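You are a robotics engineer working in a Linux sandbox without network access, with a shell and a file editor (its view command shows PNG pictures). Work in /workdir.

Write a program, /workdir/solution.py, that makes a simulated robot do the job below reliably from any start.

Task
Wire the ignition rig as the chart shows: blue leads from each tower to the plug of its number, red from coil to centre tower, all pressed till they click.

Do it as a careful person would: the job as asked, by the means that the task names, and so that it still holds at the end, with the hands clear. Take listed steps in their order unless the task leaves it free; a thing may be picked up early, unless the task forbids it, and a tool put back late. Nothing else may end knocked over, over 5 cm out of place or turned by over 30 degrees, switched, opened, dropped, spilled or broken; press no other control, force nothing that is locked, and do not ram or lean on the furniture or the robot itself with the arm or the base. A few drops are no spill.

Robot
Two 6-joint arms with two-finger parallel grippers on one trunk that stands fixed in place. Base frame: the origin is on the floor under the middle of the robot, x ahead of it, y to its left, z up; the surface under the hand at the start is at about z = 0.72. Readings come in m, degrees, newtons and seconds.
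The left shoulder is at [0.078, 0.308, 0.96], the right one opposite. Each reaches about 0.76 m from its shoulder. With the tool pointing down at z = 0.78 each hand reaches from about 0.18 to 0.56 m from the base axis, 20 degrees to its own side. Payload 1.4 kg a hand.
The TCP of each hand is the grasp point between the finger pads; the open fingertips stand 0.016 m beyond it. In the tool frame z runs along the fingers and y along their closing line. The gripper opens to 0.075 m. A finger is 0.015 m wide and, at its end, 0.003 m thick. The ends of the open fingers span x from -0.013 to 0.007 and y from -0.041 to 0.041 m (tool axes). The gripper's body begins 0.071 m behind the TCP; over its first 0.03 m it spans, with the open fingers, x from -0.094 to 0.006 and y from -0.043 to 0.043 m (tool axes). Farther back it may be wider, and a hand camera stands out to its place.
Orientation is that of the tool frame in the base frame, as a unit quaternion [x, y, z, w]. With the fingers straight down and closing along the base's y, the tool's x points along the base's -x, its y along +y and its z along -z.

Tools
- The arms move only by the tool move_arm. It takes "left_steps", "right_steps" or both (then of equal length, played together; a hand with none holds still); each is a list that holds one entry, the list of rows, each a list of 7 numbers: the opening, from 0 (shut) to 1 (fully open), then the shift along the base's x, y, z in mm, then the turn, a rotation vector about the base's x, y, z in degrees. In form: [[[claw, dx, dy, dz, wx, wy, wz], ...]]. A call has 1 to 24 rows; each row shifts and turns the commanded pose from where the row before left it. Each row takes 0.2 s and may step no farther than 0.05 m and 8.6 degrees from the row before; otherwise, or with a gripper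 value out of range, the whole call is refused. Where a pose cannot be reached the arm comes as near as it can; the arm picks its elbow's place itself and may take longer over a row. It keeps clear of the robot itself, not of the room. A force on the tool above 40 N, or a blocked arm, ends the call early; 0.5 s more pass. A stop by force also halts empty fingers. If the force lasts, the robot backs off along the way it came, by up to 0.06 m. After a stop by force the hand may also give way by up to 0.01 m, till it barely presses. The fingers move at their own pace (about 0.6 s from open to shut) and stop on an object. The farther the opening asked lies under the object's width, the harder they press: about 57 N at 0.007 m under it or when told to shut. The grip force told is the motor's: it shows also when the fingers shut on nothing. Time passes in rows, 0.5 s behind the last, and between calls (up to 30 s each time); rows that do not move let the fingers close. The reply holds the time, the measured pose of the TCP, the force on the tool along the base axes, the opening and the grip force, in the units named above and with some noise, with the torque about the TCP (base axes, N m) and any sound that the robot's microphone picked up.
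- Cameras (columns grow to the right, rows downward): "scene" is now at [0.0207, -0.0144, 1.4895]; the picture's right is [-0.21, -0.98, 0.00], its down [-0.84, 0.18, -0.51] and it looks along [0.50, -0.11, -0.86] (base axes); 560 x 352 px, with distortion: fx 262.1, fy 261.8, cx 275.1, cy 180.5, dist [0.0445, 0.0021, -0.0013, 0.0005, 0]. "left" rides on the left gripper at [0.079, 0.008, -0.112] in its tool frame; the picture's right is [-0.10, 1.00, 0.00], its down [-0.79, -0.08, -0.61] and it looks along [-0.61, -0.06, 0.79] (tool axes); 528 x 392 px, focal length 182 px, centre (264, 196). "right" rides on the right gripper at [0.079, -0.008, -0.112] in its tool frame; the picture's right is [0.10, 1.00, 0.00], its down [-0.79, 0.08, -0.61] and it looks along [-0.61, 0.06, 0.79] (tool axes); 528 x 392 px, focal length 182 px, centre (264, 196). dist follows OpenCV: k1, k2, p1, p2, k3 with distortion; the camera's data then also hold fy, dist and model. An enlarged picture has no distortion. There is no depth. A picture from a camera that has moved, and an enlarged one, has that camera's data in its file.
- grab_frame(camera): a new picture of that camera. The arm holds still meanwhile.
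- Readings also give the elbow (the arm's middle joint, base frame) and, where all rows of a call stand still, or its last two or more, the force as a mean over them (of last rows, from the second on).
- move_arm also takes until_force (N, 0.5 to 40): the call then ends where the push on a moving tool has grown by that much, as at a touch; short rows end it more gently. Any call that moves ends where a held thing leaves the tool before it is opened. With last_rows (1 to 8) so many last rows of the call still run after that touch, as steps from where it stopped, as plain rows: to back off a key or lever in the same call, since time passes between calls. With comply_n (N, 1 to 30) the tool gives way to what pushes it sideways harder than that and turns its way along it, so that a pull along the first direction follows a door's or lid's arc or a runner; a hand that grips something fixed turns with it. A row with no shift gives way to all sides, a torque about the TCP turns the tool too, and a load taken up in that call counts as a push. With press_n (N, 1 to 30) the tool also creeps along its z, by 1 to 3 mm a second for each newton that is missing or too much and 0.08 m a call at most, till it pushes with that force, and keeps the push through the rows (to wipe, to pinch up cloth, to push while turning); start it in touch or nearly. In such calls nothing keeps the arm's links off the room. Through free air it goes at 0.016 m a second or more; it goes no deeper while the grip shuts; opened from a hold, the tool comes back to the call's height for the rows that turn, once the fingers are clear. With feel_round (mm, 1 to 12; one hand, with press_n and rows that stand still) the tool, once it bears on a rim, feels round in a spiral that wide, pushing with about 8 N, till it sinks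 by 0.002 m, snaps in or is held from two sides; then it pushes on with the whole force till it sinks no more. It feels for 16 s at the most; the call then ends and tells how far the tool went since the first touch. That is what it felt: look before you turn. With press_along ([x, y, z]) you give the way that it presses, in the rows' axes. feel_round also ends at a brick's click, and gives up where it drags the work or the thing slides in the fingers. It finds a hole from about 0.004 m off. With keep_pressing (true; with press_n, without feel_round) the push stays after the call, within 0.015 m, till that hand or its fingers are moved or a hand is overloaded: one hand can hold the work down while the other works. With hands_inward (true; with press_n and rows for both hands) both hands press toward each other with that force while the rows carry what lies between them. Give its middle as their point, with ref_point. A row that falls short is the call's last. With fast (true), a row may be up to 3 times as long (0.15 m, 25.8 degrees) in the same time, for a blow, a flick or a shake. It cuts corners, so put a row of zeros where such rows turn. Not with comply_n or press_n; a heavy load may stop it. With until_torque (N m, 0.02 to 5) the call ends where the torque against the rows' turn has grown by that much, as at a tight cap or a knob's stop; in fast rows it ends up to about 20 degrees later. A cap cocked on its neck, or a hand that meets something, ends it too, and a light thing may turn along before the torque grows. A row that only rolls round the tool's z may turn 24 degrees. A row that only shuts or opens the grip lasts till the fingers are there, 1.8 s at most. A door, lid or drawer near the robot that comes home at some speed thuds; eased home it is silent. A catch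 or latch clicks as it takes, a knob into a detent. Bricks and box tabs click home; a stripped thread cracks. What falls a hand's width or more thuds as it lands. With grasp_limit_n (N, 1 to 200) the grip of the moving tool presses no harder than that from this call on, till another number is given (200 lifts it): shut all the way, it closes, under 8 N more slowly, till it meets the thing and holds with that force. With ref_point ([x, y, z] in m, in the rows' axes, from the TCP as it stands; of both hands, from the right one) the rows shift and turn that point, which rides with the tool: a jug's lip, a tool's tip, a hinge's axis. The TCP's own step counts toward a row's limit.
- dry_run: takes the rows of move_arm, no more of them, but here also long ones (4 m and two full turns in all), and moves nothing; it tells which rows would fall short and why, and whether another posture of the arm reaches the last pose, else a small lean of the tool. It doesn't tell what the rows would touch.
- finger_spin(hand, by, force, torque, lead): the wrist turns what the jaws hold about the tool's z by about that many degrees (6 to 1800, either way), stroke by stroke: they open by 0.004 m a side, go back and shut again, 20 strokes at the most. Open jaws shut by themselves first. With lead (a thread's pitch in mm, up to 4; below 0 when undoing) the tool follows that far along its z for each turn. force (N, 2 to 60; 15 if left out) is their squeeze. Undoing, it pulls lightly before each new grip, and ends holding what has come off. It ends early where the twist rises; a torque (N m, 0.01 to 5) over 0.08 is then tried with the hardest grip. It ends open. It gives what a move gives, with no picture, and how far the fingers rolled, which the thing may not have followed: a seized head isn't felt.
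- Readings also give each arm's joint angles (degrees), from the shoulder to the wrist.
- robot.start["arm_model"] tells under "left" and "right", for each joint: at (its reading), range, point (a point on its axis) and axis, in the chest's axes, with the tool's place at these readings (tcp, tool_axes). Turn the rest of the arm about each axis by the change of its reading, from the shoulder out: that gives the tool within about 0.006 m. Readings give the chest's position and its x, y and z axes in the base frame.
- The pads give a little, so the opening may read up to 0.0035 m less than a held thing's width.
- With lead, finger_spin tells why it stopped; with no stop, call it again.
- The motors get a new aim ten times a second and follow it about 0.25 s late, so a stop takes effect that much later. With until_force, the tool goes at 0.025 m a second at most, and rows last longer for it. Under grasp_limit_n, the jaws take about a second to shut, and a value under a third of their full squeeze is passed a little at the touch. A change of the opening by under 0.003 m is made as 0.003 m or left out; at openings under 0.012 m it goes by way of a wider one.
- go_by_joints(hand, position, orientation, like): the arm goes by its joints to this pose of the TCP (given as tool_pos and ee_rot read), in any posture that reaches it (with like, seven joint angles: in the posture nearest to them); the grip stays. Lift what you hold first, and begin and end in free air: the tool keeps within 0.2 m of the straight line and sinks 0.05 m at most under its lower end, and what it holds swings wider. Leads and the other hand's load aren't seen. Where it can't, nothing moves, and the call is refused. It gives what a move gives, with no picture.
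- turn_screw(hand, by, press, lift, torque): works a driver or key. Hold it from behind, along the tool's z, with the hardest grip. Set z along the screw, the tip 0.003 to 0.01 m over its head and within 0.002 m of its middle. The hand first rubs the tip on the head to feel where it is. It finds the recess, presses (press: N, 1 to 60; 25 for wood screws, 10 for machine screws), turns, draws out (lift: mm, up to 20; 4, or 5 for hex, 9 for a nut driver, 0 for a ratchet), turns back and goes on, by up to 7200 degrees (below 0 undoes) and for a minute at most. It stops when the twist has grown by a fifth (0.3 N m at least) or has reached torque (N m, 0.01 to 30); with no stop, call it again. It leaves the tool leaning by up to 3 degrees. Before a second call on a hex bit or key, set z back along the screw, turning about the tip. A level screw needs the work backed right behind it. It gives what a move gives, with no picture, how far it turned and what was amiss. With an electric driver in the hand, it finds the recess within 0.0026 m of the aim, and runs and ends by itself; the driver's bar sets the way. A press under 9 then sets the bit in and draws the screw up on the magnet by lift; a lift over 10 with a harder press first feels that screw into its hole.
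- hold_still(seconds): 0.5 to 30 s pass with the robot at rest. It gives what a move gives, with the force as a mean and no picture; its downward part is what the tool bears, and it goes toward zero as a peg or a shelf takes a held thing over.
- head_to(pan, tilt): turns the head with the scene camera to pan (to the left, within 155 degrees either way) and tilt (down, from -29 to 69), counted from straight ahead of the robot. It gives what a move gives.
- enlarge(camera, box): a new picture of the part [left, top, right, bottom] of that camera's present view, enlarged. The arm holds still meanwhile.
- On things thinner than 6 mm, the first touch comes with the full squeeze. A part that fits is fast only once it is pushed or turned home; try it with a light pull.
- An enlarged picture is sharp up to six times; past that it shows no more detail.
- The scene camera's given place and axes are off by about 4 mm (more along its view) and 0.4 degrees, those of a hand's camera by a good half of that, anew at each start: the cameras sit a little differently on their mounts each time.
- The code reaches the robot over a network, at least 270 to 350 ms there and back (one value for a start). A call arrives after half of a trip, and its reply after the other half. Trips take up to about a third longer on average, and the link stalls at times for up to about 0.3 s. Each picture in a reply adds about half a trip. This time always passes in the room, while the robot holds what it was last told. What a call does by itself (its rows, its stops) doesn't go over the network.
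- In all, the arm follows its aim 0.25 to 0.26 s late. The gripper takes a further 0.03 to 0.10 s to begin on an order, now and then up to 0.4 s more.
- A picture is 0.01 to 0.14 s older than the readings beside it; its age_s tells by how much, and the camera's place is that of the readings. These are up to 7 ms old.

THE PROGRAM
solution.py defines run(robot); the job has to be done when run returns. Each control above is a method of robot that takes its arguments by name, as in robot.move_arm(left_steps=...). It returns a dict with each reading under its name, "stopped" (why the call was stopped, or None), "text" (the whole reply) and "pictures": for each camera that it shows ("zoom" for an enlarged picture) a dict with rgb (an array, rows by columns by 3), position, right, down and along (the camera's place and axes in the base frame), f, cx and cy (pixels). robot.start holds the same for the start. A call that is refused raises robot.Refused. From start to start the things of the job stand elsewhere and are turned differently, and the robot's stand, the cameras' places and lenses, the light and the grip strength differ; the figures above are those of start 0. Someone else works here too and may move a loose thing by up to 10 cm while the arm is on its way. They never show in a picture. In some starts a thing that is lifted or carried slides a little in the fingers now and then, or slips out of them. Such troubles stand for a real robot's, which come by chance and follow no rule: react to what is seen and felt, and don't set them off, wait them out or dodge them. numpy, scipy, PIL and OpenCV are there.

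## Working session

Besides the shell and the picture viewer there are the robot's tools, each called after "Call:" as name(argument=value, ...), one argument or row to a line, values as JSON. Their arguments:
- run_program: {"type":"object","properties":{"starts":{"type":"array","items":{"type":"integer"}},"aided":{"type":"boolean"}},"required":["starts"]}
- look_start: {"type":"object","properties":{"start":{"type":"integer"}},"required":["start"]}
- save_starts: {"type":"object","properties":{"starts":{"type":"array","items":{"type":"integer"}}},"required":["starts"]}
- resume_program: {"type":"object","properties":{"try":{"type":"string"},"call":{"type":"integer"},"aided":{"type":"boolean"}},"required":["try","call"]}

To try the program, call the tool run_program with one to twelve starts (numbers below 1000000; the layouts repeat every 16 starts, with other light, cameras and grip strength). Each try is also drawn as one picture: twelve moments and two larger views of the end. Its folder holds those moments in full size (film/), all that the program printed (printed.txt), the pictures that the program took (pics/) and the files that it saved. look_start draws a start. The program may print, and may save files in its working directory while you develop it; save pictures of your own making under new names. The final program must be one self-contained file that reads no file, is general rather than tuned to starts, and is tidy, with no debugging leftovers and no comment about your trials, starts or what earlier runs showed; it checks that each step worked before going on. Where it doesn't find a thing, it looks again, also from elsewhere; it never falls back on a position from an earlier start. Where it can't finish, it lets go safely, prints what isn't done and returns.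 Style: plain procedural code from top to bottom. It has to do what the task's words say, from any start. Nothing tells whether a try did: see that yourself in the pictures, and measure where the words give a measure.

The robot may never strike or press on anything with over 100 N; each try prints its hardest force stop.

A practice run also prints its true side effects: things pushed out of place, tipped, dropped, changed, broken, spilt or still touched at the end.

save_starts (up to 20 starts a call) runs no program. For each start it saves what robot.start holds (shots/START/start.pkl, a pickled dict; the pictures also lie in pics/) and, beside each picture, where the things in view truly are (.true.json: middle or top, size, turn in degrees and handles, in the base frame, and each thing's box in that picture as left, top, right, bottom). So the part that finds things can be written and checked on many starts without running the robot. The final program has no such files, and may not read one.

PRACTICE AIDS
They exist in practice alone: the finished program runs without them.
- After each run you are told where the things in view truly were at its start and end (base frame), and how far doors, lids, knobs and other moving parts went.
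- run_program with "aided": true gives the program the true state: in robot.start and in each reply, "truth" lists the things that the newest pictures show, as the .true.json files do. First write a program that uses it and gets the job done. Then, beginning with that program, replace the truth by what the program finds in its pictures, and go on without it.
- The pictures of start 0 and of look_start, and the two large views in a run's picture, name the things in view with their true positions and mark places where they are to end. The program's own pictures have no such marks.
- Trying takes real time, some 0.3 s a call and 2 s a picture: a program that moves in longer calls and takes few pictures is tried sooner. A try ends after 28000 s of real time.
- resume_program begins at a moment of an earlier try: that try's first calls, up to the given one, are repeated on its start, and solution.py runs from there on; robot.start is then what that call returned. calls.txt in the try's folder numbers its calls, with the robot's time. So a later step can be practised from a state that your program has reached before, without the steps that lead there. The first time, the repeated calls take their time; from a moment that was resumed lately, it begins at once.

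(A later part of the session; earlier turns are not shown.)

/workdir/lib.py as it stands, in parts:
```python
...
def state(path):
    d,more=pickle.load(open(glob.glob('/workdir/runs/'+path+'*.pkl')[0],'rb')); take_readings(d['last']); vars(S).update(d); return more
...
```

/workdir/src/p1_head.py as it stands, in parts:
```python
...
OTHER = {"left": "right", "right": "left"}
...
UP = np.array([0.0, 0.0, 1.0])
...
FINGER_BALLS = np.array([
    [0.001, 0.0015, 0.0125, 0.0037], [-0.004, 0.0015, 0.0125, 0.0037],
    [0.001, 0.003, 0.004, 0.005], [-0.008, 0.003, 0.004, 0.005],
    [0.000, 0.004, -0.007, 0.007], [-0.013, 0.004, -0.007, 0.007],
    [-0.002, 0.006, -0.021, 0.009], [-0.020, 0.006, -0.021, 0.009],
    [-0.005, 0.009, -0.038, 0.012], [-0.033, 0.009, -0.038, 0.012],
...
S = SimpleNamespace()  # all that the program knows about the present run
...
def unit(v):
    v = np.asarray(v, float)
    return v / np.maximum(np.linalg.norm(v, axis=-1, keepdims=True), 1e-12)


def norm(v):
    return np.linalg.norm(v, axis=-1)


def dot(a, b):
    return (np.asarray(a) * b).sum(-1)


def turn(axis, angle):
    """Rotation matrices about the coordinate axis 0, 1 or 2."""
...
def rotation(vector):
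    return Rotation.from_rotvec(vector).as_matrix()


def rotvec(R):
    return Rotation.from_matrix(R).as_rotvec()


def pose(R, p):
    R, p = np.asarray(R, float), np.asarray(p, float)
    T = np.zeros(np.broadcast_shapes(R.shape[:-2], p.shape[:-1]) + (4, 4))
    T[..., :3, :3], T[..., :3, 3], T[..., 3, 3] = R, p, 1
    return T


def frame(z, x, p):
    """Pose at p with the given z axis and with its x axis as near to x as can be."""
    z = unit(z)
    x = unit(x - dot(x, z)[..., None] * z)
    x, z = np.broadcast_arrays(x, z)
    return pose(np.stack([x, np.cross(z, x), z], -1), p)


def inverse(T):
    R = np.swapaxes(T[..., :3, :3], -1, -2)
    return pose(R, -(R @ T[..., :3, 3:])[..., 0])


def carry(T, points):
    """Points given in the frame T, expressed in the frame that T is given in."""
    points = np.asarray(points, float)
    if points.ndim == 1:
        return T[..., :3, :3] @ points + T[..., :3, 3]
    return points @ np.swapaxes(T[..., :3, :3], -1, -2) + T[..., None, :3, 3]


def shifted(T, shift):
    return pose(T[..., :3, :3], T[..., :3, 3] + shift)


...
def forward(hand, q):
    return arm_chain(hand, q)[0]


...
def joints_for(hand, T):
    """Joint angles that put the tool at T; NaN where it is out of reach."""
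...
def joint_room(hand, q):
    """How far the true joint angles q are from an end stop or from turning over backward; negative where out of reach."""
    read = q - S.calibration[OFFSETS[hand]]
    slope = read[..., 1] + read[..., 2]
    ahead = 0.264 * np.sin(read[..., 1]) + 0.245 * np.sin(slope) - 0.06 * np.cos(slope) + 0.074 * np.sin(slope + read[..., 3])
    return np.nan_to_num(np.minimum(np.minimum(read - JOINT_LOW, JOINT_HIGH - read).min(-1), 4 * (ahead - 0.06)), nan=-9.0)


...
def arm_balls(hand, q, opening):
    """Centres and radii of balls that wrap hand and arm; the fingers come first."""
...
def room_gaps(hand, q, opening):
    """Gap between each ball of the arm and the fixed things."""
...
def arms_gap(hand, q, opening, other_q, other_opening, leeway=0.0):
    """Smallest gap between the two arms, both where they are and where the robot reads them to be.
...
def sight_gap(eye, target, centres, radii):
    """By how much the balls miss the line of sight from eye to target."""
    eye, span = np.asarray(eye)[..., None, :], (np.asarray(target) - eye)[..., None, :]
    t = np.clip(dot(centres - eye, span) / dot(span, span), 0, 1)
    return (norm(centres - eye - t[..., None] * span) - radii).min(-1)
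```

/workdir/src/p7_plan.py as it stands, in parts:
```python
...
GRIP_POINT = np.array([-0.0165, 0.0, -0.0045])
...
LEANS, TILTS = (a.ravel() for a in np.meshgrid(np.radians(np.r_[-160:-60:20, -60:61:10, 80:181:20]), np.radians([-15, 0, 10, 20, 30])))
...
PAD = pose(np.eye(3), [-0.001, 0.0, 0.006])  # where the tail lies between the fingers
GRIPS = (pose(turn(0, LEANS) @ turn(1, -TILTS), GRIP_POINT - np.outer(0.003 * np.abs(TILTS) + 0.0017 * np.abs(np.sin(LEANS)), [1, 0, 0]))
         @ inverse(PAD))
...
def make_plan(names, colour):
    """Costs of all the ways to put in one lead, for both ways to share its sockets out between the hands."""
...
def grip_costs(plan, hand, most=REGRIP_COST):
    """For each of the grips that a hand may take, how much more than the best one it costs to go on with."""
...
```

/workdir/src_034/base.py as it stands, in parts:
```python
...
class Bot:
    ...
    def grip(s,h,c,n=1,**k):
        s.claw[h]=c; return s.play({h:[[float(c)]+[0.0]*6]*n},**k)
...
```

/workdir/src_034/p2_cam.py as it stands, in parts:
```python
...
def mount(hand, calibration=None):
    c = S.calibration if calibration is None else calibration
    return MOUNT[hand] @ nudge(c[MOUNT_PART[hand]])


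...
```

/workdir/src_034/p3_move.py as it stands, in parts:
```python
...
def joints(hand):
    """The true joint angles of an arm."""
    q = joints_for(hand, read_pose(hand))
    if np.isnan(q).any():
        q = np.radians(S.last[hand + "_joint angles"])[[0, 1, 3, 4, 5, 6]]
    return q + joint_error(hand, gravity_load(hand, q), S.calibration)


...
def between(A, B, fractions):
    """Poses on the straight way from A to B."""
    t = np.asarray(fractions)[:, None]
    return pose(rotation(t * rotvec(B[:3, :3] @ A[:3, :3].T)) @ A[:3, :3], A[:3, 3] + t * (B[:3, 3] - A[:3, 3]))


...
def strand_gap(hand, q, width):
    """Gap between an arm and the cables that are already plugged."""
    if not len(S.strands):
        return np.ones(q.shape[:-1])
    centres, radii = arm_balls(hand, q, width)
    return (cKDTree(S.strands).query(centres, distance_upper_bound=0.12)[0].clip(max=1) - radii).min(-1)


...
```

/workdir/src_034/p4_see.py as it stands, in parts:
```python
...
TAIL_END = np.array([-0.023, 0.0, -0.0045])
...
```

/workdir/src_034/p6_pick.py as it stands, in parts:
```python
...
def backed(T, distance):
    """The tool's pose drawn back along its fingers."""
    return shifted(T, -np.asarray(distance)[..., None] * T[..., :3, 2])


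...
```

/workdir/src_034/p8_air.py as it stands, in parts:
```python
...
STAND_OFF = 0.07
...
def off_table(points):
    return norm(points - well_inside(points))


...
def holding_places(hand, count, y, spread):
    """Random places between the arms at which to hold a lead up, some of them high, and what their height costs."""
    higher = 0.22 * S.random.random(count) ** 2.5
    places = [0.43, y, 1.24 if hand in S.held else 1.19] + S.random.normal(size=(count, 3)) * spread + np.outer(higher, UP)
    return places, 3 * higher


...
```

```bash
cd /workdir && cat lib.py t71.py ed.py lg.sh lg3.sh mk.sh
```

```text
import pickle,glob,json,sys,time,os
for _f in sorted(glob.glob('/workdir/src/p[1-9]_*.py')): exec(compile(open(_f).read(),_f,'exec'))
np.set_printoptions(precision=4,suppress=True,linewidth=200)
def state(path):
    d,more=pickle.load(open(glob.glob('/workdir/runs/'+path+'*.pkl')[0],'rb')); take_readings(d['last']); vars(S).update(d); return more
def pic(f,cam):
    f=glob.glob('/workdir/runs/'+f+'*.png')[0]
    c=json.load(open(f[:-4]+'.json')); c['rgb']=cv2.imread(f)[...,::-1].copy(); return make_view(cam,c)
def draw_boot(view,T,k=2,half=0.04,size=400,im=None):
    pts,nr,sh=boot_outline(unit(T[:3,3]-view.T[:3,3])@T[:3,:3])
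    c=project(view,T[:3,3]); k=size/(2*half*view.f/depth(view,T[:3,3]))
    M=np.array([[k,0,size/2-k*c[0]],[0,k,size/2-k*c[1]]])
    im=cv2.warpAffine(view.rgb,M,(size,size),flags=cv2.INTER_CUBIC)
    im=(255*(im/255.)**0.7).astype(np.uint8)
    for p,cl in zip(project(view,carry(T,pts[sh])),OUTLINE_COLOUR[sh]):
        u=M@np.r_[p,1]; cv2.circle(im,(int(u[0]*8),int(u[1]*8)),9,[(0,255,0),(255,0,255),(255,255,0)][cl],-1,cv2.LINE_AA,3)
    return im
def sheet(ims,cols,out='/workdir/v/a.png',labels=None):
    h=max(i.shape[0] for i in ims); w=max(i.shape[1] for i in ims); rows=-(-len(ims)//cols)
    M=np.zeros((rows*h,cols*w,3),np.uint8)
    for n,i in enumerate(ims):
        i=i.copy()
        if labels: cv2.putText(i,str(labels[n]),(3,14),0,0.45,(255,255,0),1,cv2.LINE_AA)
        M[n//cols*h:n//cols*h+i.shape[0],n%cols*w:n%cols*w+i.shape[1]]=i
    cv2.imwrite(out,M[...,::-1])
PAL=[(255,255,0),(0,255,0),(255,0,255),(0,255,255),(255,128,0),(255,255,255),(128,255,128),(255,128,128),(0,0,0)]
def draw_lines(view,lines):
    im=view.rgb.copy()
    for n,l in enumerate(lines):
        u=project(view,l); cv2.polylines(im,[(u*8).astype(np.int32)],False,PAL[n%9],1,cv2.LINE_AA,3)
        for e in (0,-1): cv2.circle(im,tuple(u[e].astype(int)),3,PAL[n%9],1)
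        cv2.putText(im,'%d'%(len(l)*6-6),tuple(u[len(u)//2].astype(int)+3),0,0.4,PAL[n%9],1,cv2.LINE_AA)
    return im
def F(h): return np.array(S.last[h+"_force"])
def kept(f):
    things,st=pickle.load(open(f,'rb')); take_readings(st['last']); vars(S).update(st); return things
def keep(*a): pass
def say(*a):
    if os.environ.get("SAY"): print(*a)
# variants of choose_take on cached scans
from lib import *
import lib
def cases(run='033',held=True,first=True):
    seen=set()
    for f in sorted(glob.glob(f'runs/scans_{run}_*.pkl')):
        for c in pickle.load(open(f,'rb')):
            st=pickle.loads(c['state'])
            if (c['holder'] in st['held'])!=held or not c['boots'] or (first and (c['s'],c['seq']) in seen): continue
            seen.add((c['s'],c['seq'])); take_readings(st['last']); vars(S).update(st)
            yield SimpleNamespace(**c)
def parts(holder,B,points,grip_cost,G=GRIPS,reps=1,snag=1,lead=1,top=70):
    hand=OTHER[holder]; best=(np.inf,)
    sn=snag_costs(B@G,points)*snag; first=grip_cost+sn; grips=np.argsort(first)[:top]
    for _ in range(reps):
        q,moves,move_cost,guessed=holder_moves(holder)
        takes=moves[:,None]@B@G[grips]
        near,far=joints_for(hand,takes),joints_for(hand,backed(takes,STAND_OFF))
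        room=np.minimum(np.minimum(joint_room(hand,near),joint_room(hand,far)+0.08),np.nan_to_num(near[...,2])-0.4)
        c1=30*np.maximum(0.3-room,0)**2+99*(room<0.1); c2=25*np.maximum(0.97-takes[...,2,3],0)+10*off_table(takes[...,:3,3])
        cost=move_cost[:,None]+first[grips]+c1+c2
        order=np.argsort(cost+S.random.uniform(0,1.5,cost.shape),None)[:700]
        m,g=np.unravel_index(order[cost.ravel()[order]<50],cost.shape)
        if not len(m): continue
        others=carry(moves[m],points[norm(points-carry(B,GRIP_POINT))>0.035]); c3=c4=0
        for P in (near[m,g],far[m,g]):
            gap=np.minimum(arms_gap(hand,P,TAKE_OPENING,q[m],0.01),room_gaps(hand,P,TAKE_OPENING).min(1))
            c3=c3+60*np.maximum(0.04-gap,0)+99*(gap<0.018); c4=c4+lead*100*np.maximum(0.018-lead_gap(hand,P,others),0)
        t=cost[m,g]+c3+c4; k=t.argmin(); i=grips[g[k]]
        if t[k]<best[0]: best=(t[k],'%4.1f%s[mv%.1f gr%.1f sn%.1f rm%.1f pl%.1f gap%.1f ld%.1f l%d t%d z%.2f]'%(t[k],'g' if guessed[m[k]] else ' ',move_cost[m[k]],grip_cost[i],sn[i],c1[m[k],g[k]],c2[m[k],g[k]],c3[k],c4[k],np.degrees(LEANS[i%len(LEANS)]),np.degrees(TILTS[i%len(LEANS)]),takes[m[k],g[k],2,3]))
    return best[-1]
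if __name__=='__main__':
    for c in cases():
        plan=make_plan(c.job,c.colour); gc=grip_costs(plan,OTHER[c.holder]); B=c.boots[0]
        r=parts(c.holder,B,c.points,gc)
        if r==np.inf or float(r[:5].strip('g['))>3.5:
            print(c.s,c.n,c.holder[0],'p%.0f t%.0f'%(np.degrees(np.arcsin(B[2,2])),np.degrees(np.arcsin(-B[2,0]))),r,'| dense',parts(c.holder,B,c.points,gc,reps=8),flush=True)
def sub(p,a,b,new):
    s=open(p).read(); i=s.index(a); j=s.index(b,i) if b else len(s); open(p,'w').write(s[:i]+new+s[j:])
def rep(p,a,b):
    s=open(p).read(); assert s.count(a)==1,(a,s.count(a)); open(p,'w').write(s.replace(a,b))
#!/bin/bash
D='   boot |checkpoint|   follow|   grip|heard|first touch'
grep -v -E "${3:-$D}" /workdir/runs/$1_start$2/log.txt | sed -E 's/ cpu[0-9]*\]/]/; s/ +/ /g; s/np.float64\(([^)]*)\)/\1/g; s/stopped in row [0-9]+ \([a-z]+ hand\)//; s/; the commanded pose.*//' | tr -d "'" | cut -c1-130
#!/bin/bash
r=$1; shift
for s in "$@"; do echo -n "== $s:"; ./lg.sh $r $s | grep -E 'take cost|\] seat|ENTER|eased|regrip|take (None|tang|lost|no)|closed|JOB|\] pick|lay down|STOP|retrace|EMPTY|pop|lost|CRASH|leant|thud|caught|gone|\] press|TIME' | sed -E 's/^\[([0-9]+) ([0-9]+)s\] (JOB|pick|seat [lr]|STOP|take tang|take no|regrip|CRASH|lost)/ @\1 \3/; s/^\[([0-9]+) ([0-9]+)s\]//; s/left/L/g; s/right/R/g; s/take cost /t/; s/ *eased (.).*/e\1/; s/seat failed (.)[a-z]* (.).*/FAIL\1\2/; s/\{the (.)[a-z]* ([a-z ]*) leant on something, up to ([0-9]+).*/lean\1\3/; s/: the force on the tool changed.*/ touch/; s/ False \[[^]]*\]//; s/ True \[[^]]*\]/g/; s/False/F/g; s/True/T/g; s/ *eased (.).*/e\1/; s/\.0([,}])/\1/g; s/\. / /g; s/take None/OK/; s/closed 0.0(09|10|11).*//; s/ENTER /E/; s/JOB \(\(?(tower|coil) ?(.).*/JOB\2/; s/pick \[[^]]*\]/pick/; s/: the force on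 the tool passed its limit at//; s/ \(the read.*//; s/, blue//; s/lay down.*/lay/; s/press [a-z]+ [0-9a-z]* ?([0-9.]+)$/p\1/; s/ cost / /; s/\{L: ([-0-9]+), R: ([-0-9]+)\}/\1,\2/; s/\[ ?([-0-9]+) [^]]*\.\]$/l\1/; s/seated \[.*/u/; s/tower /T/; s/plug /P/; s/seat ([LR]) /\1/' | tr -d '\n'; echo; done
#!/bin/bash
cd /workdir; cat "$@" > solution.py
```

```bash
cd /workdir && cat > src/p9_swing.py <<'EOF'


# ---------------------------------------------------------------- changing an awkward grip
# The free hand pinches the boot's pin while the other one, a little open, swings round the tail.

PINCH_OPENING = 0.026
_around, _along, _flip = (a.ravel() for a in np.meshgrid(np.radians(np.arange(-80, 81, 40)), np.radians([0, 30, 60, 90]), [0, np.pi]))
PINCHES = pose(turn(2, _around) @ turn(1, -np.pi / 2 - _along) @ turn(2, _flip), [0, 0, 0.0235]) @ pose(np.eye(3), [0.002, 0, -0.01])


def swing_way(old, new, count):
    """The grips on the way from one to another, a little deeper and farther from the barrel."""
    return shifted(between(old @ PAD, new @ PAD, np.linspace(0, 1, count)) @ pose(np.eye(3), 0.002 * UP) @ inverse(PAD), [-0.003, 0, 0])


def posture_costs(hand, T):
    """Joint angles for the tool's poses, and what it costs that they are near their ends."""
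    q = joints_for(hand, T)
    room = np.minimum(joint_room(hand, q), np.nan_to_num(q[..., 2]) - 0.35)
    return q, 30 * np.maximum(0.25 - room, 0) ** 2 + 99 * (room < 0.07)


def swing_places(hand, anchor):
    """Random poses of a held boot that leave its cable nearly straight: the poses, where the cable leads, and their costs."""
    count = 12000
    if anchor is None:
        ends, cost = holding_places(hand, count, 0.0, [0.05, 0.07, 0.02])
        far, cost = ends - 0.2 * UP, cost + 10 * off_table(ends) + 12 * np.maximum(1.22 - ends[:, 2], 0)
    else:
        far, span = np.tile(carry(anchor, TAIL_END - [0.03, 0, 0]), (count, 1)), S.random.uniform(0.15, 0.195, (count, 1))
        ends, cost = far + span * unit(UP + S.random.normal(0, 0.5, (count, 3))), 20 * (0.195 - span[:, 0])
    straight = unit(ends - far)
    axis = unit(straight + S.random.normal(0, 0.45, (count, 3)))
    B = frame(np.cross(axis, S.random.normal(size=(count, 3))), axis, ends) @ pose(np.eye(3), [0.03, 0, 0] - TAIL_END)
    q, awkward = posture_costs(hand, B @ inverse(S.held[hand]))
    cost = cost + awkward + 2 * (1 - dot(axis, straight)) + 0.2 * np.nan_to_num(norm(q - joints(hand)))
    index = np.flatnonzero(cost < 4)[:1500]
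    return B[index], far[index], cost[index]


def choose_swing(hand, anchor, grip_cost):
    """The cheapest way to change a grip: its cost, the two arms' postures to begin with, the pinch and the new grip."""
    helper, old = OTHER[hand], inverse(S.held[hand])
    B, far, cost = swing_places(hand, anchor)
    grips = np.argsort(grip_cost)[:60]
    ways = np.array([swing_way(old, GRIPS[k], 5) for k in grips])
    swings = grip_cost[grips] + 0.4 * norm(rotvec(GRIPS[grips, :3, :3] @ old[:3, :3].T)) + posture_costs(hand, B[:, None] @ ways[:, -1])[1]
    ready, pinches = posture_costs(helper, B[:, None] @ backed(PINCHES, STAND_OFF))
    pinching, awkward = posture_costs(helper, B[:, None] @ PINCHES)
    pinches = 0.5 * pinches + awkward
    g = np.argsort(swings + S.random.uniform(0, 1.5, swings.shape), 1)[:, :3]
    cost = cost[:, None, None] + np.take_along_axis(swings, g, 1)[:, :, None] + pinches[:, None]
    order = np.argsort(cost + S.random.uniform(0, 2.5, cost.shape), None)[:900]
    b, k, p = np.unravel_index(order[cost.ravel()[order] < 50], cost.shape)
    if not len(b):
        return SimpleNamespace(cost=np.inf)
    q, awkward = posture_costs(hand, B[b, None] @ ways[g[b, k]])
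    cost, q, pinching, ready = cost[b, k, p] + awkward[:, 1:-1].max(1), np.nan_to_num(q), pinching[b, p], ready[b, p]
    ends = carry(B[b], TAIL_END - [0.03, 0, 0])
    gaps = [arms_gap(hand, q[:, step], PINCH_OPENING, pinching, PINCH_OPENING, 0.009) for step in range(5)]
    gaps.append(arms_gap(hand, q[:, 0], 0.01, ready, PINCH_OPENING))
    for arm, posture, other in ((hand, q[:, 0], ready), (hand, q[:, 2], None), (hand, q[:, 4], None), (helper, pinching, q[:, 4]), (helper, ready, None)):
        centres, radii = (part[..., 2 * len(FINGER_BALLS):, :] for part in (lambda c, r: (c, r[:, None]))(*arm_balls(arm, posture, PINCH_OPENING)))
        gaps += [room_gaps(arm, posture, PINCH_OPENING).min(1) - 0.01, strand_gap(arm, posture, PINCH_OPENING),
                 sight_gap(ends, far[b], centres, radii[:, 0])]
        if other is not None:
            eyes = (forward(OTHER[arm], other) @ mount(OTHER[arm]))[:, :3, 3]
            cost = cost + 100 * np.clip(0.015 - sight_gap(eyes, B[b, :3, 3], centres, radii[:, 0]), 0, 0.03)
    gap = np.min(gaps, 0)
    cost = cost + 200 * np.maximum(0.018 - gap, 0) + 99 * (gap < 0.006)
    i = cost.argmin()
    return SimpleNamespace(cost=cost[i], holding=joints_for(hand, B[b[i]] @ old), ready=ready[i], pinch=PINCHES[p[i]], index=grips[g[b[i], k[i]]],
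                           dbg=(gap[i], np.argmin(gaps, 0)[i], p[i], (cost < 50).sum(), len(B), B[b[i]]))
EOF
cat > t73.py <<'EOF'
# feasibility of swings from states with one boot plugged and the other held
from lib import *
import random
rng=np.random.default_rng(int(sys.argv[1])); n=0
fs=sorted(glob.glob('runs/033_start*/ck_*.pkl')); rng.shuffle(fs)
for f in fs:
    more=state(f[5:-4]); names=more['names']
    home=[x for x in names if x in S.plugged]
    if len(home)!=1 or len(S.held)!=1: continue
    hand=next(iter(S.held)); plan=make_plan(names,'blue')
    i=rng.choice(np.flatnonzero(np.abs(LEANS)>1.3)); S.held[hand]=inverse(GRIPS[i])
    gc=grip_costs(plan,hand,8.0); t=time.time()
    anchor=S.plugged[home[0]] if len(sys.argv)<3 else None
    sw=choose_swing(hand,anchor,gc); t=time.time()-t
    if sw.cost<1e9:
        gap,which,p,ok,nb,B=sw.dbg
        print(f[9:-4],hand[0],home[0],'old %4.0f %3.0f'%tuple(np.degrees([LEANS[i],TILTS[i]])),'new %4.0f %3.0f'%tuple(np.degrees([LEANS[sw.index],TILTS[sw.index]])),'gc %.1f cost %.1f gap %.3f(%d)'%(gc[sw.index],sw.cost,gap,which),'pinch',np.degrees([_around[p],_along[p],_flip[p]]).round(),ok,nb,B[:3,3].round(2),B[:3,0].round(1),'%.1fs'%t,flush=True)
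    else: print(f,'none')
    n+=1
    if n==24: break
EOF
python3 t73.py 0
```

```text
Traceback (most recent call last):
  File "/workdir/t73.py", line 17, in <module>
    print(f[9:-4],hand[0],home[0],'old %4.0f %3.0f'%tuple(np.degrees([LEANS[i],TILTS[i]])),'new %4.0f %3.0f'%tuple(np.degrees([LEANS[sw.index],TILTS[sw.index]])),'gc %.1f cost %.1f gap %.3f(%d)'%(gc[sw.index],sw.cost,gap,which),'pinch',np.degrees([_around[p],_along[p],_flip[p]]).round(),ok,nb,B[:3,3].round(2),B[:3,0].round(1),'%.1fs'%t,flush=True)
                                                                                                                                                                                                                                                        ^^^^^^^
NameError: name '_around' is not defined
```

```bash
cd /workdir && sed -i 's/^import random/from lib import _around,_along,_flip/' t73.py && python3 t73.py 0
```

```text
start3/ck_0633 l tower 5 old -160 -15 new  -60  30 gc 2.6 cost 113.0 gap -0.014(5) pinch [ 0. 90.  0.] 0 630 [0.36 0.13 0.88] [-0.3  0.9  0.1] 0.1s
start15/ck_0383 l plug 2 old -140  10 new  -60  30 gc 1.4 cost 6.3 gap 0.006(0) pinch [ 80.  60. 180.] 4 689 [ 0.29 -0.04  0.96] [-0.6  0.8 -0. ] 0.6s
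start3/ck_0436 r tower 2 old  120  20 new   40   0 gc 1.0 cost 5.2 gap 0.012(14) pinch [-40.  60. 180.] 39 907 [ 0.19 -0.03  0.98] [-0.9 -0.1  0.4] 0.4s
start0/ck_0959 r plug 5 old   80   0 new   40  10 gc 0.4 cost 1.4 gap 0.027(0) pinch [-40.  90. 180.] 374 863 [ 0.2  -0.05  0.97] [-0.8 -0.1  0.6] 0.5s
start2/ck_0784 r plug 5 old -120  30 new   10  20 gc 0.0 cost 137.4 gap 0.016(0) pinch [40. 60.  0.] 0 1318 [ 0.35 -0.05  1.02] [-0.   0.3  1. ] 0.6s
start8/ck_0494 r tower 2 old  180 -15 new   40  20 gc 2.4 cost 118.2 gap -0.046(15) pinch [  0.  90. 180.] 0 602 [ 0.18 -0.26  0.87] [-0.9 -0.5 -0.1] 0.2s
start4/ck_0485 l plug 1 old  120 -15 new   60  10 gc 1.3 cost 3.5 gap 0.028(4) pinch [0. 0. 0.] 100 534 [0.51 0.01 0.97] [-0.6 -0.7  0.2] 0.4s
start1/ck_0974 r plug 5 old  180   0 new   60 -15 gc 2.2 cost 113.0 gap -0.024(0) pinch [-80.  60. 180.] 0 786 [ 0.26 -0.09  0.85] [-0.9 -0.1 -0.4] 0.5s
start11/ck_0727 r plug 6 old   80  20 new   30  20 gc 0.3 cost 1.2 gap 0.021(0) pinch [ 40.  60. 180.] 344 1212 [0.25 0.04 0.99] [-0.8  0.   0.5] 0.6s
start2/ck_1251 r tower 3 old   80   0 new   20  20 gc 0.3 cost 1.3 gap 0.023(0) pinch [40. 60.  0.] 381 678 [ 0.26 -0.11  0.91] [-0.9  0.1  0.4] 0.5s
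start4/ck_0659 l plug 2 old -140  30 new  -30  30 gc 0.4 cost 3.7 gap 0.011(0) pinch [ 40.  30. 180.] 12 1181 [0.34 0.16 0.95] [-0.7  0.4  0.6] 0.5s
start15/ck_1250 r plug 4 old -140 -15 new  -60  30 gc 2.5 cost 5.6 gap 0.022(4) pinch [  0.   0. 180.] 48 430 [0.41 0.03 0.95] [-0.9  0.1  0.3] 0.3s
start11/ck_0895 r tower 3 old  180  30 new   10  30 gc 0.2 cost 110.7 gap -0.020(18) pinch [-40.  30.   0.] 0 1085 [ 0.34 -0.16  0.92] [-0.7 -0.3  0.6] 0.5s
start11/ck_0372 l plug 2 old -120 -15 new  -60 -15 gc 1.9 cost 4.1 gap 0.020(0) pinch [-40.  90.   0.] 138 248 [ 0.29 -0.17  0.91] [-1.   0.1 -0.3] 0.5s
start12/ck_0356 l plug 2 old -120  30 new  -60  30 gc 1.4 cost 3.1 gap 0.016(15) pinch [ 40.  30. 180.] 40 530 [ 0.3  -0.1   0.93] [-0.7  0.6  0.3] 0.5s
start9/ck_0408 l plug 2 old -160 -15 new  -80 -15 gc 3.7 cost 111.0 gap -0.005(0) pinch [-80.  90. 180.] 0 318 [ 0.22 -0.14  0.84] [-1.   0.1 -0.1] 0.2s
start3/ck_0847 r plug 6 old -140  10 new  -30  20 gc 0.3 cost 117.9 gap -0.066(12) pinch [-80.   0. 180.] 0 1022 [ 0.22 -0.16  0.9 ] [-0.6 -0.7  0.5] 0.5s
start2/ck_1060 r plug 6 old  100   0 new   50  20 gc 0.7 cost 1.8 gap 0.025(0) pinch [  0.  60. 180.] 286 773 [0.21 0.08 0.95] [-0.8 -0.1  0.6] 0.5s
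start12/ck_0968 r tower 3 old  160  30 new   20  30 gc 0.3 cost 6.0 gap 0.007(0) pinch [-40.  30.   0.] 1 1085 [ 0.38 -0.17  0.97] [-0.8 -0.2  0.5] 0.5s
start15/ck_0566 r plug 5 old -100  20 new    0  30 gc 0.2 cost 106.4 gap -0.003(15) pinch [40.  0.  0.] 0 1210 [ 0.28 -0.17  0.9 ] [-0.5 -0.3  0.8] 0.5s
start8/ck_0437 r tower 2 old  160  30 new   20  30 gc 0.8 cost 111.8 gap -0.028(12) pinch [-80.  60. 180.] 0 1342 [ 0.19 -0.19  0.98] [-0.8 -0.3  0.6] 0.4s
start8/ck_0828 r plug 5 old -160  10 new   60  30 gc 2.0 cost 113.5 gap -0.031(0) pinch [-40.  30. 180.] 0 745 [ 0.32 -0.07  0.89] [-0.7 -0.6  0.4] 0.5s
start12/ck_0565 r plug 5 old   80  10 new   40  10 gc 0.4 cost 1.3 gap 0.028(0) pinch [-40.  90. 180.] 343 961 [ 0.22 -0.04  0.98] [-0.7 -0.1  0.7] 0.4s
start12/ck_0179 l plug 1 old   80  10 new   50  10 gc 0.3 cost 2.7 gap 0.027(0) pinch [-40.   0. 180.] 124 277 [ 0.36 -0.32  0.94] [-1.  -0.2  0.1] 0.4s
```

```bash
cd /workdir && cat > src/p9_swing.py <<'EOF'


# ---------------------------------------------------------------- changing an awkward grip
# The free hand pinches the boot's pin; the other one opens a little, and the two turn against each other about the tail.

PINCH_OPENING = 0.026
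PINCHES = np.array([pose(turn(2, around) @ turn(1, -np.pi / 2 - along) @ turn(2, flip), [0, 0, 0.0235]) @ pose(np.eye(3), [0.002, 0, -0.01])
                    for around in np.radians(np.arange(-90, 91, 30)) for along in np.radians([-10, 15, 40, 65, 90]) for flip in (0, np.pi)])


def swing_poses(hand, B, new, pinch, share, fraction):
    """Both tools' poses and the boot's, some way through a swing of which the pinching hand does a share."""
    old = inverse(S.held[hand]) @ PAD
    lean, tilt = (np.arctan2(R[..., 2, 1], R[..., 1, 1]) for R in (new, old)), (np.arcsin(R[..., 0, 2]) for R in (new, old))
    return None


def posture_costs(hand, T):
    """Joint angles for the tool's poses, and what it costs that they are near their ends."""
    q = joints_for(hand, T)
    room = np.minimum(joint_room(hand, q), np.nan_to_num(q[..., 2]) - 0.35)
    return np.nan_to_num(q), 30 * np.maximum(0.25 - room, 0) ** 2 + 99 * (room < 0.07)
EOF
python3 - <<'EOF'
s=open('/workdir/src/p9_swing.py').read()
i=s.index('def swing_poses'); j=s.index('def posture_costs')
s=s[:i]+'''def swing_poses(hand, B, new, pinch, share, fraction):
    """Both tools' poses, some way through a swing to a new grip, of which the pinching hand does a share."""
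    old = inverse(S.held[hand])
    twist = np.asarray(fraction)[..., None] * rotvec(new[..., :3, :3] @ old[:3, :3].T)
    grip = pose(rotation(twist) @ old[:3, :3], GRIP_POINT - [0.0035, 0, 0]) @ pose(np.eye(3), 0.002 * UP) @ inverse(PAD)
    B = B @ pose(turn(0, -share * twist[..., 0]), GRIP_POINT) @ pose(np.eye(3), -GRIP_POINT)
    return {hand: B @ grip, OTHER[hand]: B @ pinch}


'''+s[j:]+'''

def meeting_costs(poses, ends, far):
    """How near two arms come to their end stops, each other, the bench and a cable, and how they hide the boot between them."""
    q, cost, gaps, middle = {}, 0, [], (poses["left"] + poses["right"])[:, :3, 3] / 2
    for hand, T in poses.items():
        q[hand], awkward = posture_costs(hand, T)
        body = [part[..., 2 * len(FINGER_BALLS):, :] for part in np.broadcast_arrays(*[(c, r[:, None]) for c, r in [arm_balls(hand, q[hand], PINCH_OPENING)]][0])]
        gaps += [room_gaps(hand, q[hand], PINCH_OPENING).min(1) - 0.01, strand_gap(hand, q[hand], PINCH_OPENING), sight_gap(ends, far, body[0], body[1][..., 0])]
        cost = cost + awkward + 100 * np.clip(0.015 - sight_gap((poses[OTHER[hand]] @ mount(OTHER[hand]))[:, :3, 3], middle, body[0], body[1][..., 0]), 0, 0.02)
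    gap = np.min(gaps + [arms_gap("left", q["left"], PINCH_OPENING, q["right"], PINCH_OPENING, 0.009)], 0)
    return cost + 200 * np.maximum(0.018 - gap, 0) + 99 * (gap < 0.006)


def swing_places(hand, anchor):
    """Random poses of a held boot that leave its cable nearly straight: the poses, where the cable leads, and their costs."""
    count = 20000
    if anchor is None:
        ends, cost = holding_places(hand, count, 0.0, [0.05, 0.07, 0.02])
        far, cost = ends - 0.2 * UP, cost + 10 * off_table(ends) + 12 * np.maximum(1.22 - ends[:, 2], 0)
    else:
        far, span = np.tile(carry(anchor, TAIL_END - [0.03, 0, 0]), (count, 1)), S.random.uniform(0.14, 0.195, (count, 1))
        ends = far + span * unit(UP + S.random.normal(0, 0.6, (count, 3)))
        cost = 20 * (0.195 - span[:, 0]) + 30 * np.maximum(0.93 - ends[:, 2], 0)
    straight = unit(ends - far)
    axis = unit(straight + S.random.normal(0, 0.7, (count, 3)))
    B = frame(np.cross(axis, S.random.normal(size=(count, 3))), axis, ends) @ pose(np.eye(3), [0.03, 0, 0] - TAIL_END)
    q, awkward = posture_costs(hand, B @ inverse(S.held[hand]))
    cost = cost + awkward + 1.5 * (1 - dot(axis, straight)) + 0.2 * norm(q - joints(hand))
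    index = np.flatnonzero(cost < 3.5)[:1500]
    return B[index], ends[index], far[index], cost[index]


def cheapest(cost, count, jitter):
    """Indices of so many of the low costs, picked a little at random."""
    return np.unravel_index(np.argsort(cost + S.random.uniform(0, jitter, cost.shape), None)[:count], cost.shape)


def choose_swing(hand, anchor, grip_cost):
    """The cheapest way to change a grip: its cost, the boot's pose, the pinch, the new grip and the pinching hand's share."""
    helper, old, shares = OTHER[hand], inverse(S.held[hand]), np.array([0.0, 0.35, 0.7, 1.0])
    B, ends, far, cost = swing_places(hand, anchor)
    if not len(B):
        return SimpleNamespace(cost=np.inf)
    cost = cost[:, None] + 0.5 * posture_costs(helper, B[:, None] @ backed(PINCHES, STAND_OFF))[1]
    b, p = cheapest(cost + posture_costs(helper, B[:, None] @ PINCHES)[1], 3000, 4.0)
    cost, start = cost[b, p], meeting_costs({hand: B[b] @ old, helper: B[b] @ PINCHES[p]}, ends[b], far[b])
    i, = cheapest(cost + start, 200, 1.5)
    B, ends, far, pinch, cost, start = B[b[i]], ends[b[i]], far[b[i]], PINCHES[p[i]], cost[i], start[i]
    start = np.maximum(start, meeting_costs({hand: B @ old, helper: B @ backed(pinch, STAND_OFF)}, ends, far))
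    grip_cost = grip_cost + 0.3 * norm(rotvec(GRIPS[:, :3, :3] @ old[:3, :3].T))
    last = swing_poses(hand, B[:, None, None], GRIPS, pinch[:, None, None], shares[:, None], 1.0)
    b, k, g = cheapest((cost + start)[:, None, None] + grip_cost + sum(posture_costs(*arm)[1] for arm in last.items()), 1000, 4.0)
    worst = np.max([start[b]] + [meeting_costs(swing_poses(hand, B[b], GRIPS[g], pinch[b], shares[k], t), ends[b], far[b]) for t in (0.25, 0.5, 0.75, 1.0)], 0)
    cost = cost[b] + grip_cost[g] + worst
    i = cost.argmin()
    return SimpleNamespace(cost=cost[i], boot=B[b[i]], pinch=pinch[b[i]], index=g[i], share=shares[k[i]], dbg=(worst[i], (start < 50).sum(), (cost < 50).sum()))
'''
open('/workdir/src/p9_swing.py','w').write(s)
EOF
cat > t73.py <<'EOF'
# feasibility of swings from states with one boot plugged and the other held
from lib import *
rng=np.random.default_rng(int(sys.argv[1])); n=0
fs=sorted(glob.glob('runs/033_start*/ck_*.pkl')); rng.shuffle(fs)
for f in fs:
    more=state(f[5:-4]); names=more['names']
    home=[x for x in names if x in S.plugged]
    if len(home)!=1 or len(S.held)!=1: continue
    hand=next(iter(S.held)); plan=make_plan(names,'blue')
    i=rng.choice(np.flatnonzero(np.abs(LEANS)>1.3)); S.held[hand]=inverse(GRIPS[i])
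    gc=grip_costs(plan,hand,8.0); t=time.time()
    anchor=S.plugged[home[0]] if len(sys.argv)<3 else None
    sw=choose_swing(hand,anchor,gc); t=time.time()-t
    if sw.cost<1e9:
        print(f[9:-4],hand[0],home[0],'old %4.0f %3.0f'%tuple(np.degrees([LEANS[i],TILTS[i]])),'new %4.0f %3.0f'%tuple(np.degrees([LEANS[sw.index],TILTS[sw.index]])),'gc %.1f cost %.1f worst %.1f ok %d %d'%(gc[sw.index],sw.cost,*sw.dbg),'share',sw.share,'pinch z',sw.pinch[:3,2].round(1),sw.boot[:3,3].round(2),sw.boot[:3,0].round(1),'%.1fs'%t,flush=True)
    else: print(f,'none')
    n+=1
    if n==24: break
EOF
python3 t73.py 0
```

```text
start3/ck_0633 l tower 5 old -160 -15 new   50  10 gc 0.6 cost 3.0 worst 0.5 ok 186 419 share 1.0 pinch z [-1.   0.   0.2] [ 0.22 -0.09  1.05] [-0.6 -0.4  0.7] 1.1s
start15/ck_0383 l plug 2 old -140  10 new  -30  20 gc 0.1 cost 1.9 worst 0.1 ok 187 933 share 0.7 pinch z [-0.8 -0.5 -0.3] [ 0.27 -0.07  0.97] [-0.7  0.4  0.6] 1.1s
start3/ck_0436 r tower 2 old  120  20 new   30  10 gc 0.3 cost 1.9 worst 0.0 ok 192 575 share 0.7 pinch z [-0.8  0.5 -0.3] [ 0.28 -0.09  1.06] [-0.4  0.5  0.7] 1.0s
start0/ck_0959 r plug 5 old   80   0 new   20  20 gc 0.1 cost 1.1 worst 0.0 ok 188 860 share 0.7 pinch z [-0.8  0.  -0.6] [ 0.26 -0.01  1.01] [-0.5  0.1  0.8] 1.1s
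start2/ck_0784 r plug 5 old -120  30 new  -10  20 gc 0.5 cost 2.6 worst 0.2 ok 171 722 share 1.0 pinch z [-0.4 -0.7 -0.6] [ 0.4  -0.    1.03] [-0.3  0.1  0.9] 1.1s
start8/ck_0494 r tower 2 old  180 -15 new  -40 -15 gc 1.1 cost 2.3 worst 0.0 ok 180 204 share 1.0 pinch z [-0.8  0.5 -0.3] [0.38 0.05 0.97] [-0.3  0.9  0.3] 1.1s
start4/ck_0485 l plug 1 old  120 -15 new   10  20 gc 0.0 cost 1.2 worst 0.0 ok 197 486 share 1.0 pinch z [-0.8  0.  -0.6] [0.48 0.01 0.99] [-0.4 -0.6  0.7] 0.8s
start1/ck_0974 r plug 5 old  180   0 new   30  20 gc 0.2 cost 2.7 worst 0.7 ok 177 378 share 1.0 pinch z [-0.9  0.5  0.2] [ 0.26 -0.04  0.98] [-0.7  0.3  0.7] 1.0s
start11/ck_0727 r plug 6 old   80  20 new   10  20 gc 0.0 cost 0.8 worst 0.0 ok 188 856 share 1.0 pinch z [-0.8  0.5 -0.3] [0.31 0.05 1.03] [-0.3 -0.   0.9] 1.1s
start2/ck_1251 r tower 3 old   80   0 new   10  20 gc 0.0 cost 0.7 worst 0.0 ok 191 857 share 1.0 pinch z [-0.8  0.5 -0.3] [ 0.3  -0.01  1.02] [-0.7  0.3  0.7] 1.0s
start4/ck_0659 l plug 2 old -140  30 new  -20  20 gc 0.1 cost 1.9 worst 0.4 ok 185 954 share 0.7 pinch z [-0.9 -0.5  0.2] [0.37 0.03 1.01] [-0.8 -0.3  0.6] 1.1s
start15/ck_1250 r plug 4 old -140 -15 new  -20  20 gc 0.0 cost 1.4 worst 0.0 ok 197 463 share 1.0 pinch z [-1.   0.  -0.3] [0.42 0.06 0.99] [-0.5  0.7  0.5] 1.0s
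start11/ck_0895 r tower 3 old  180  30 new  -80  10 gc 3.7 cost 7.1 worst 2.4 ok 20 224 share 1.0 pinch z [-0.  -1.   0.2] [ 0.42 -0.13  1.06] [-0. -0.  1.] 1.1s
start11/ck_0372 l plug 2 old -120 -15 new  -30  20 gc 0.1 cost 1.7 worst 0.1 ok 200 825 share 1.0 pinch z [-0.8  0.  -0.6] [ 0.32 -0.23  0.97] [-0.9 -0.2  0.4] 1.1s
start12/ck_0356 l plug 2 old -120  30 new  -20  20 gc 0.0 cost 2.0 worst 0.9 ok 197 871 share 1.0 pinch z [-0.5 -0.9  0.2] [ 0.34 -0.23  1.03] [-0.3  0.2  0.9] 1.0s
start9/ck_0408 l plug 2 old -160 -15 new  -40  10 gc 0.4 cost 2.1 worst 0.2 ok 191 392 share 1.0 pinch z [-1.   0.   0.2] [ 0.29 -0.18  0.99] [-0.6 -0.1  0.8] 1.0s
start3/ck_0847 r plug 6 old -140  10 new  -40   0 gc 0.8 cost 1.9 worst 0.1 ok 152 296 share 1.0 pinch z [-1.   0.   0.2] [0.32 0.07 1.03] [-0.1  0.5  0.8] 1.0s
start2/ck_1060 r plug 6 old  100   0 new   10  20 gc 0.0 cost 1.1 worst 0.0 ok 183 836 share 1.0 pinch z [-1.   0.  -0.3] [0.26 0.01 1.01] [-0.7  0.1  0.8] 1.1s
start12/ck_0968 r tower 3 old  160  30 new   10  20 gc 0.0 cost 3.5 worst 2.0 ok 191 556 share 1.0 pinch z [-0.9  0.5  0.2] [0.36 0.02 1.04] [-0.9  0.2  0.5] 1.2s
start15/ck_0566 r plug 5 old -100  20 new    0  20 gc 0.0 cost 1.4 worst 0.0 ok 167 612 share 1.0 pinch z [-0.8 -0.5 -0.3] [0.34 0.11 1.01] [-0.2  0.3  0.9] 1.1s
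start8/ck_0437 r tower 2 old  160  30 new   10  20 gc 0.1 cost 4.0 worst 1.9 ok 183 495 share 0.7 pinch z [-0.5  0.9  0.2] [ 0.33 -0.02  1.01] [-0.5  0.2  0.8] 1.1s
start8/ck_0828 r plug 5 old -160  10 new  -20  20 gc 0.4 cost 3.9 worst 1.6 ok 188 34 share 1.0 pinch z [-0.9 -0.5  0.2] [0.4  0.08 1.03] [-0.7 -0.2  0.7] 1.1s
start12/ck_0565 r plug 5 old   80  10 new   20  20 gc 0.1 cost 1.2 worst 0.0 ok 184 901 share 1.0 pinch z [-0.5  0.9  0.2] [ 0.41 -0.02  1.05] [-0.1  0.2  1. ] 1.1s
start12/ck_0179 l plug 1 old   80  10 new   30  20 gc 0.0 cost 1.1 worst 0.0 ok 188 694 share 1.0 pinch z [-0.9  0.5  0.2] [ 0.36 -0.21  0.98] [-0.8  0.1  0.6] 1.0s
```

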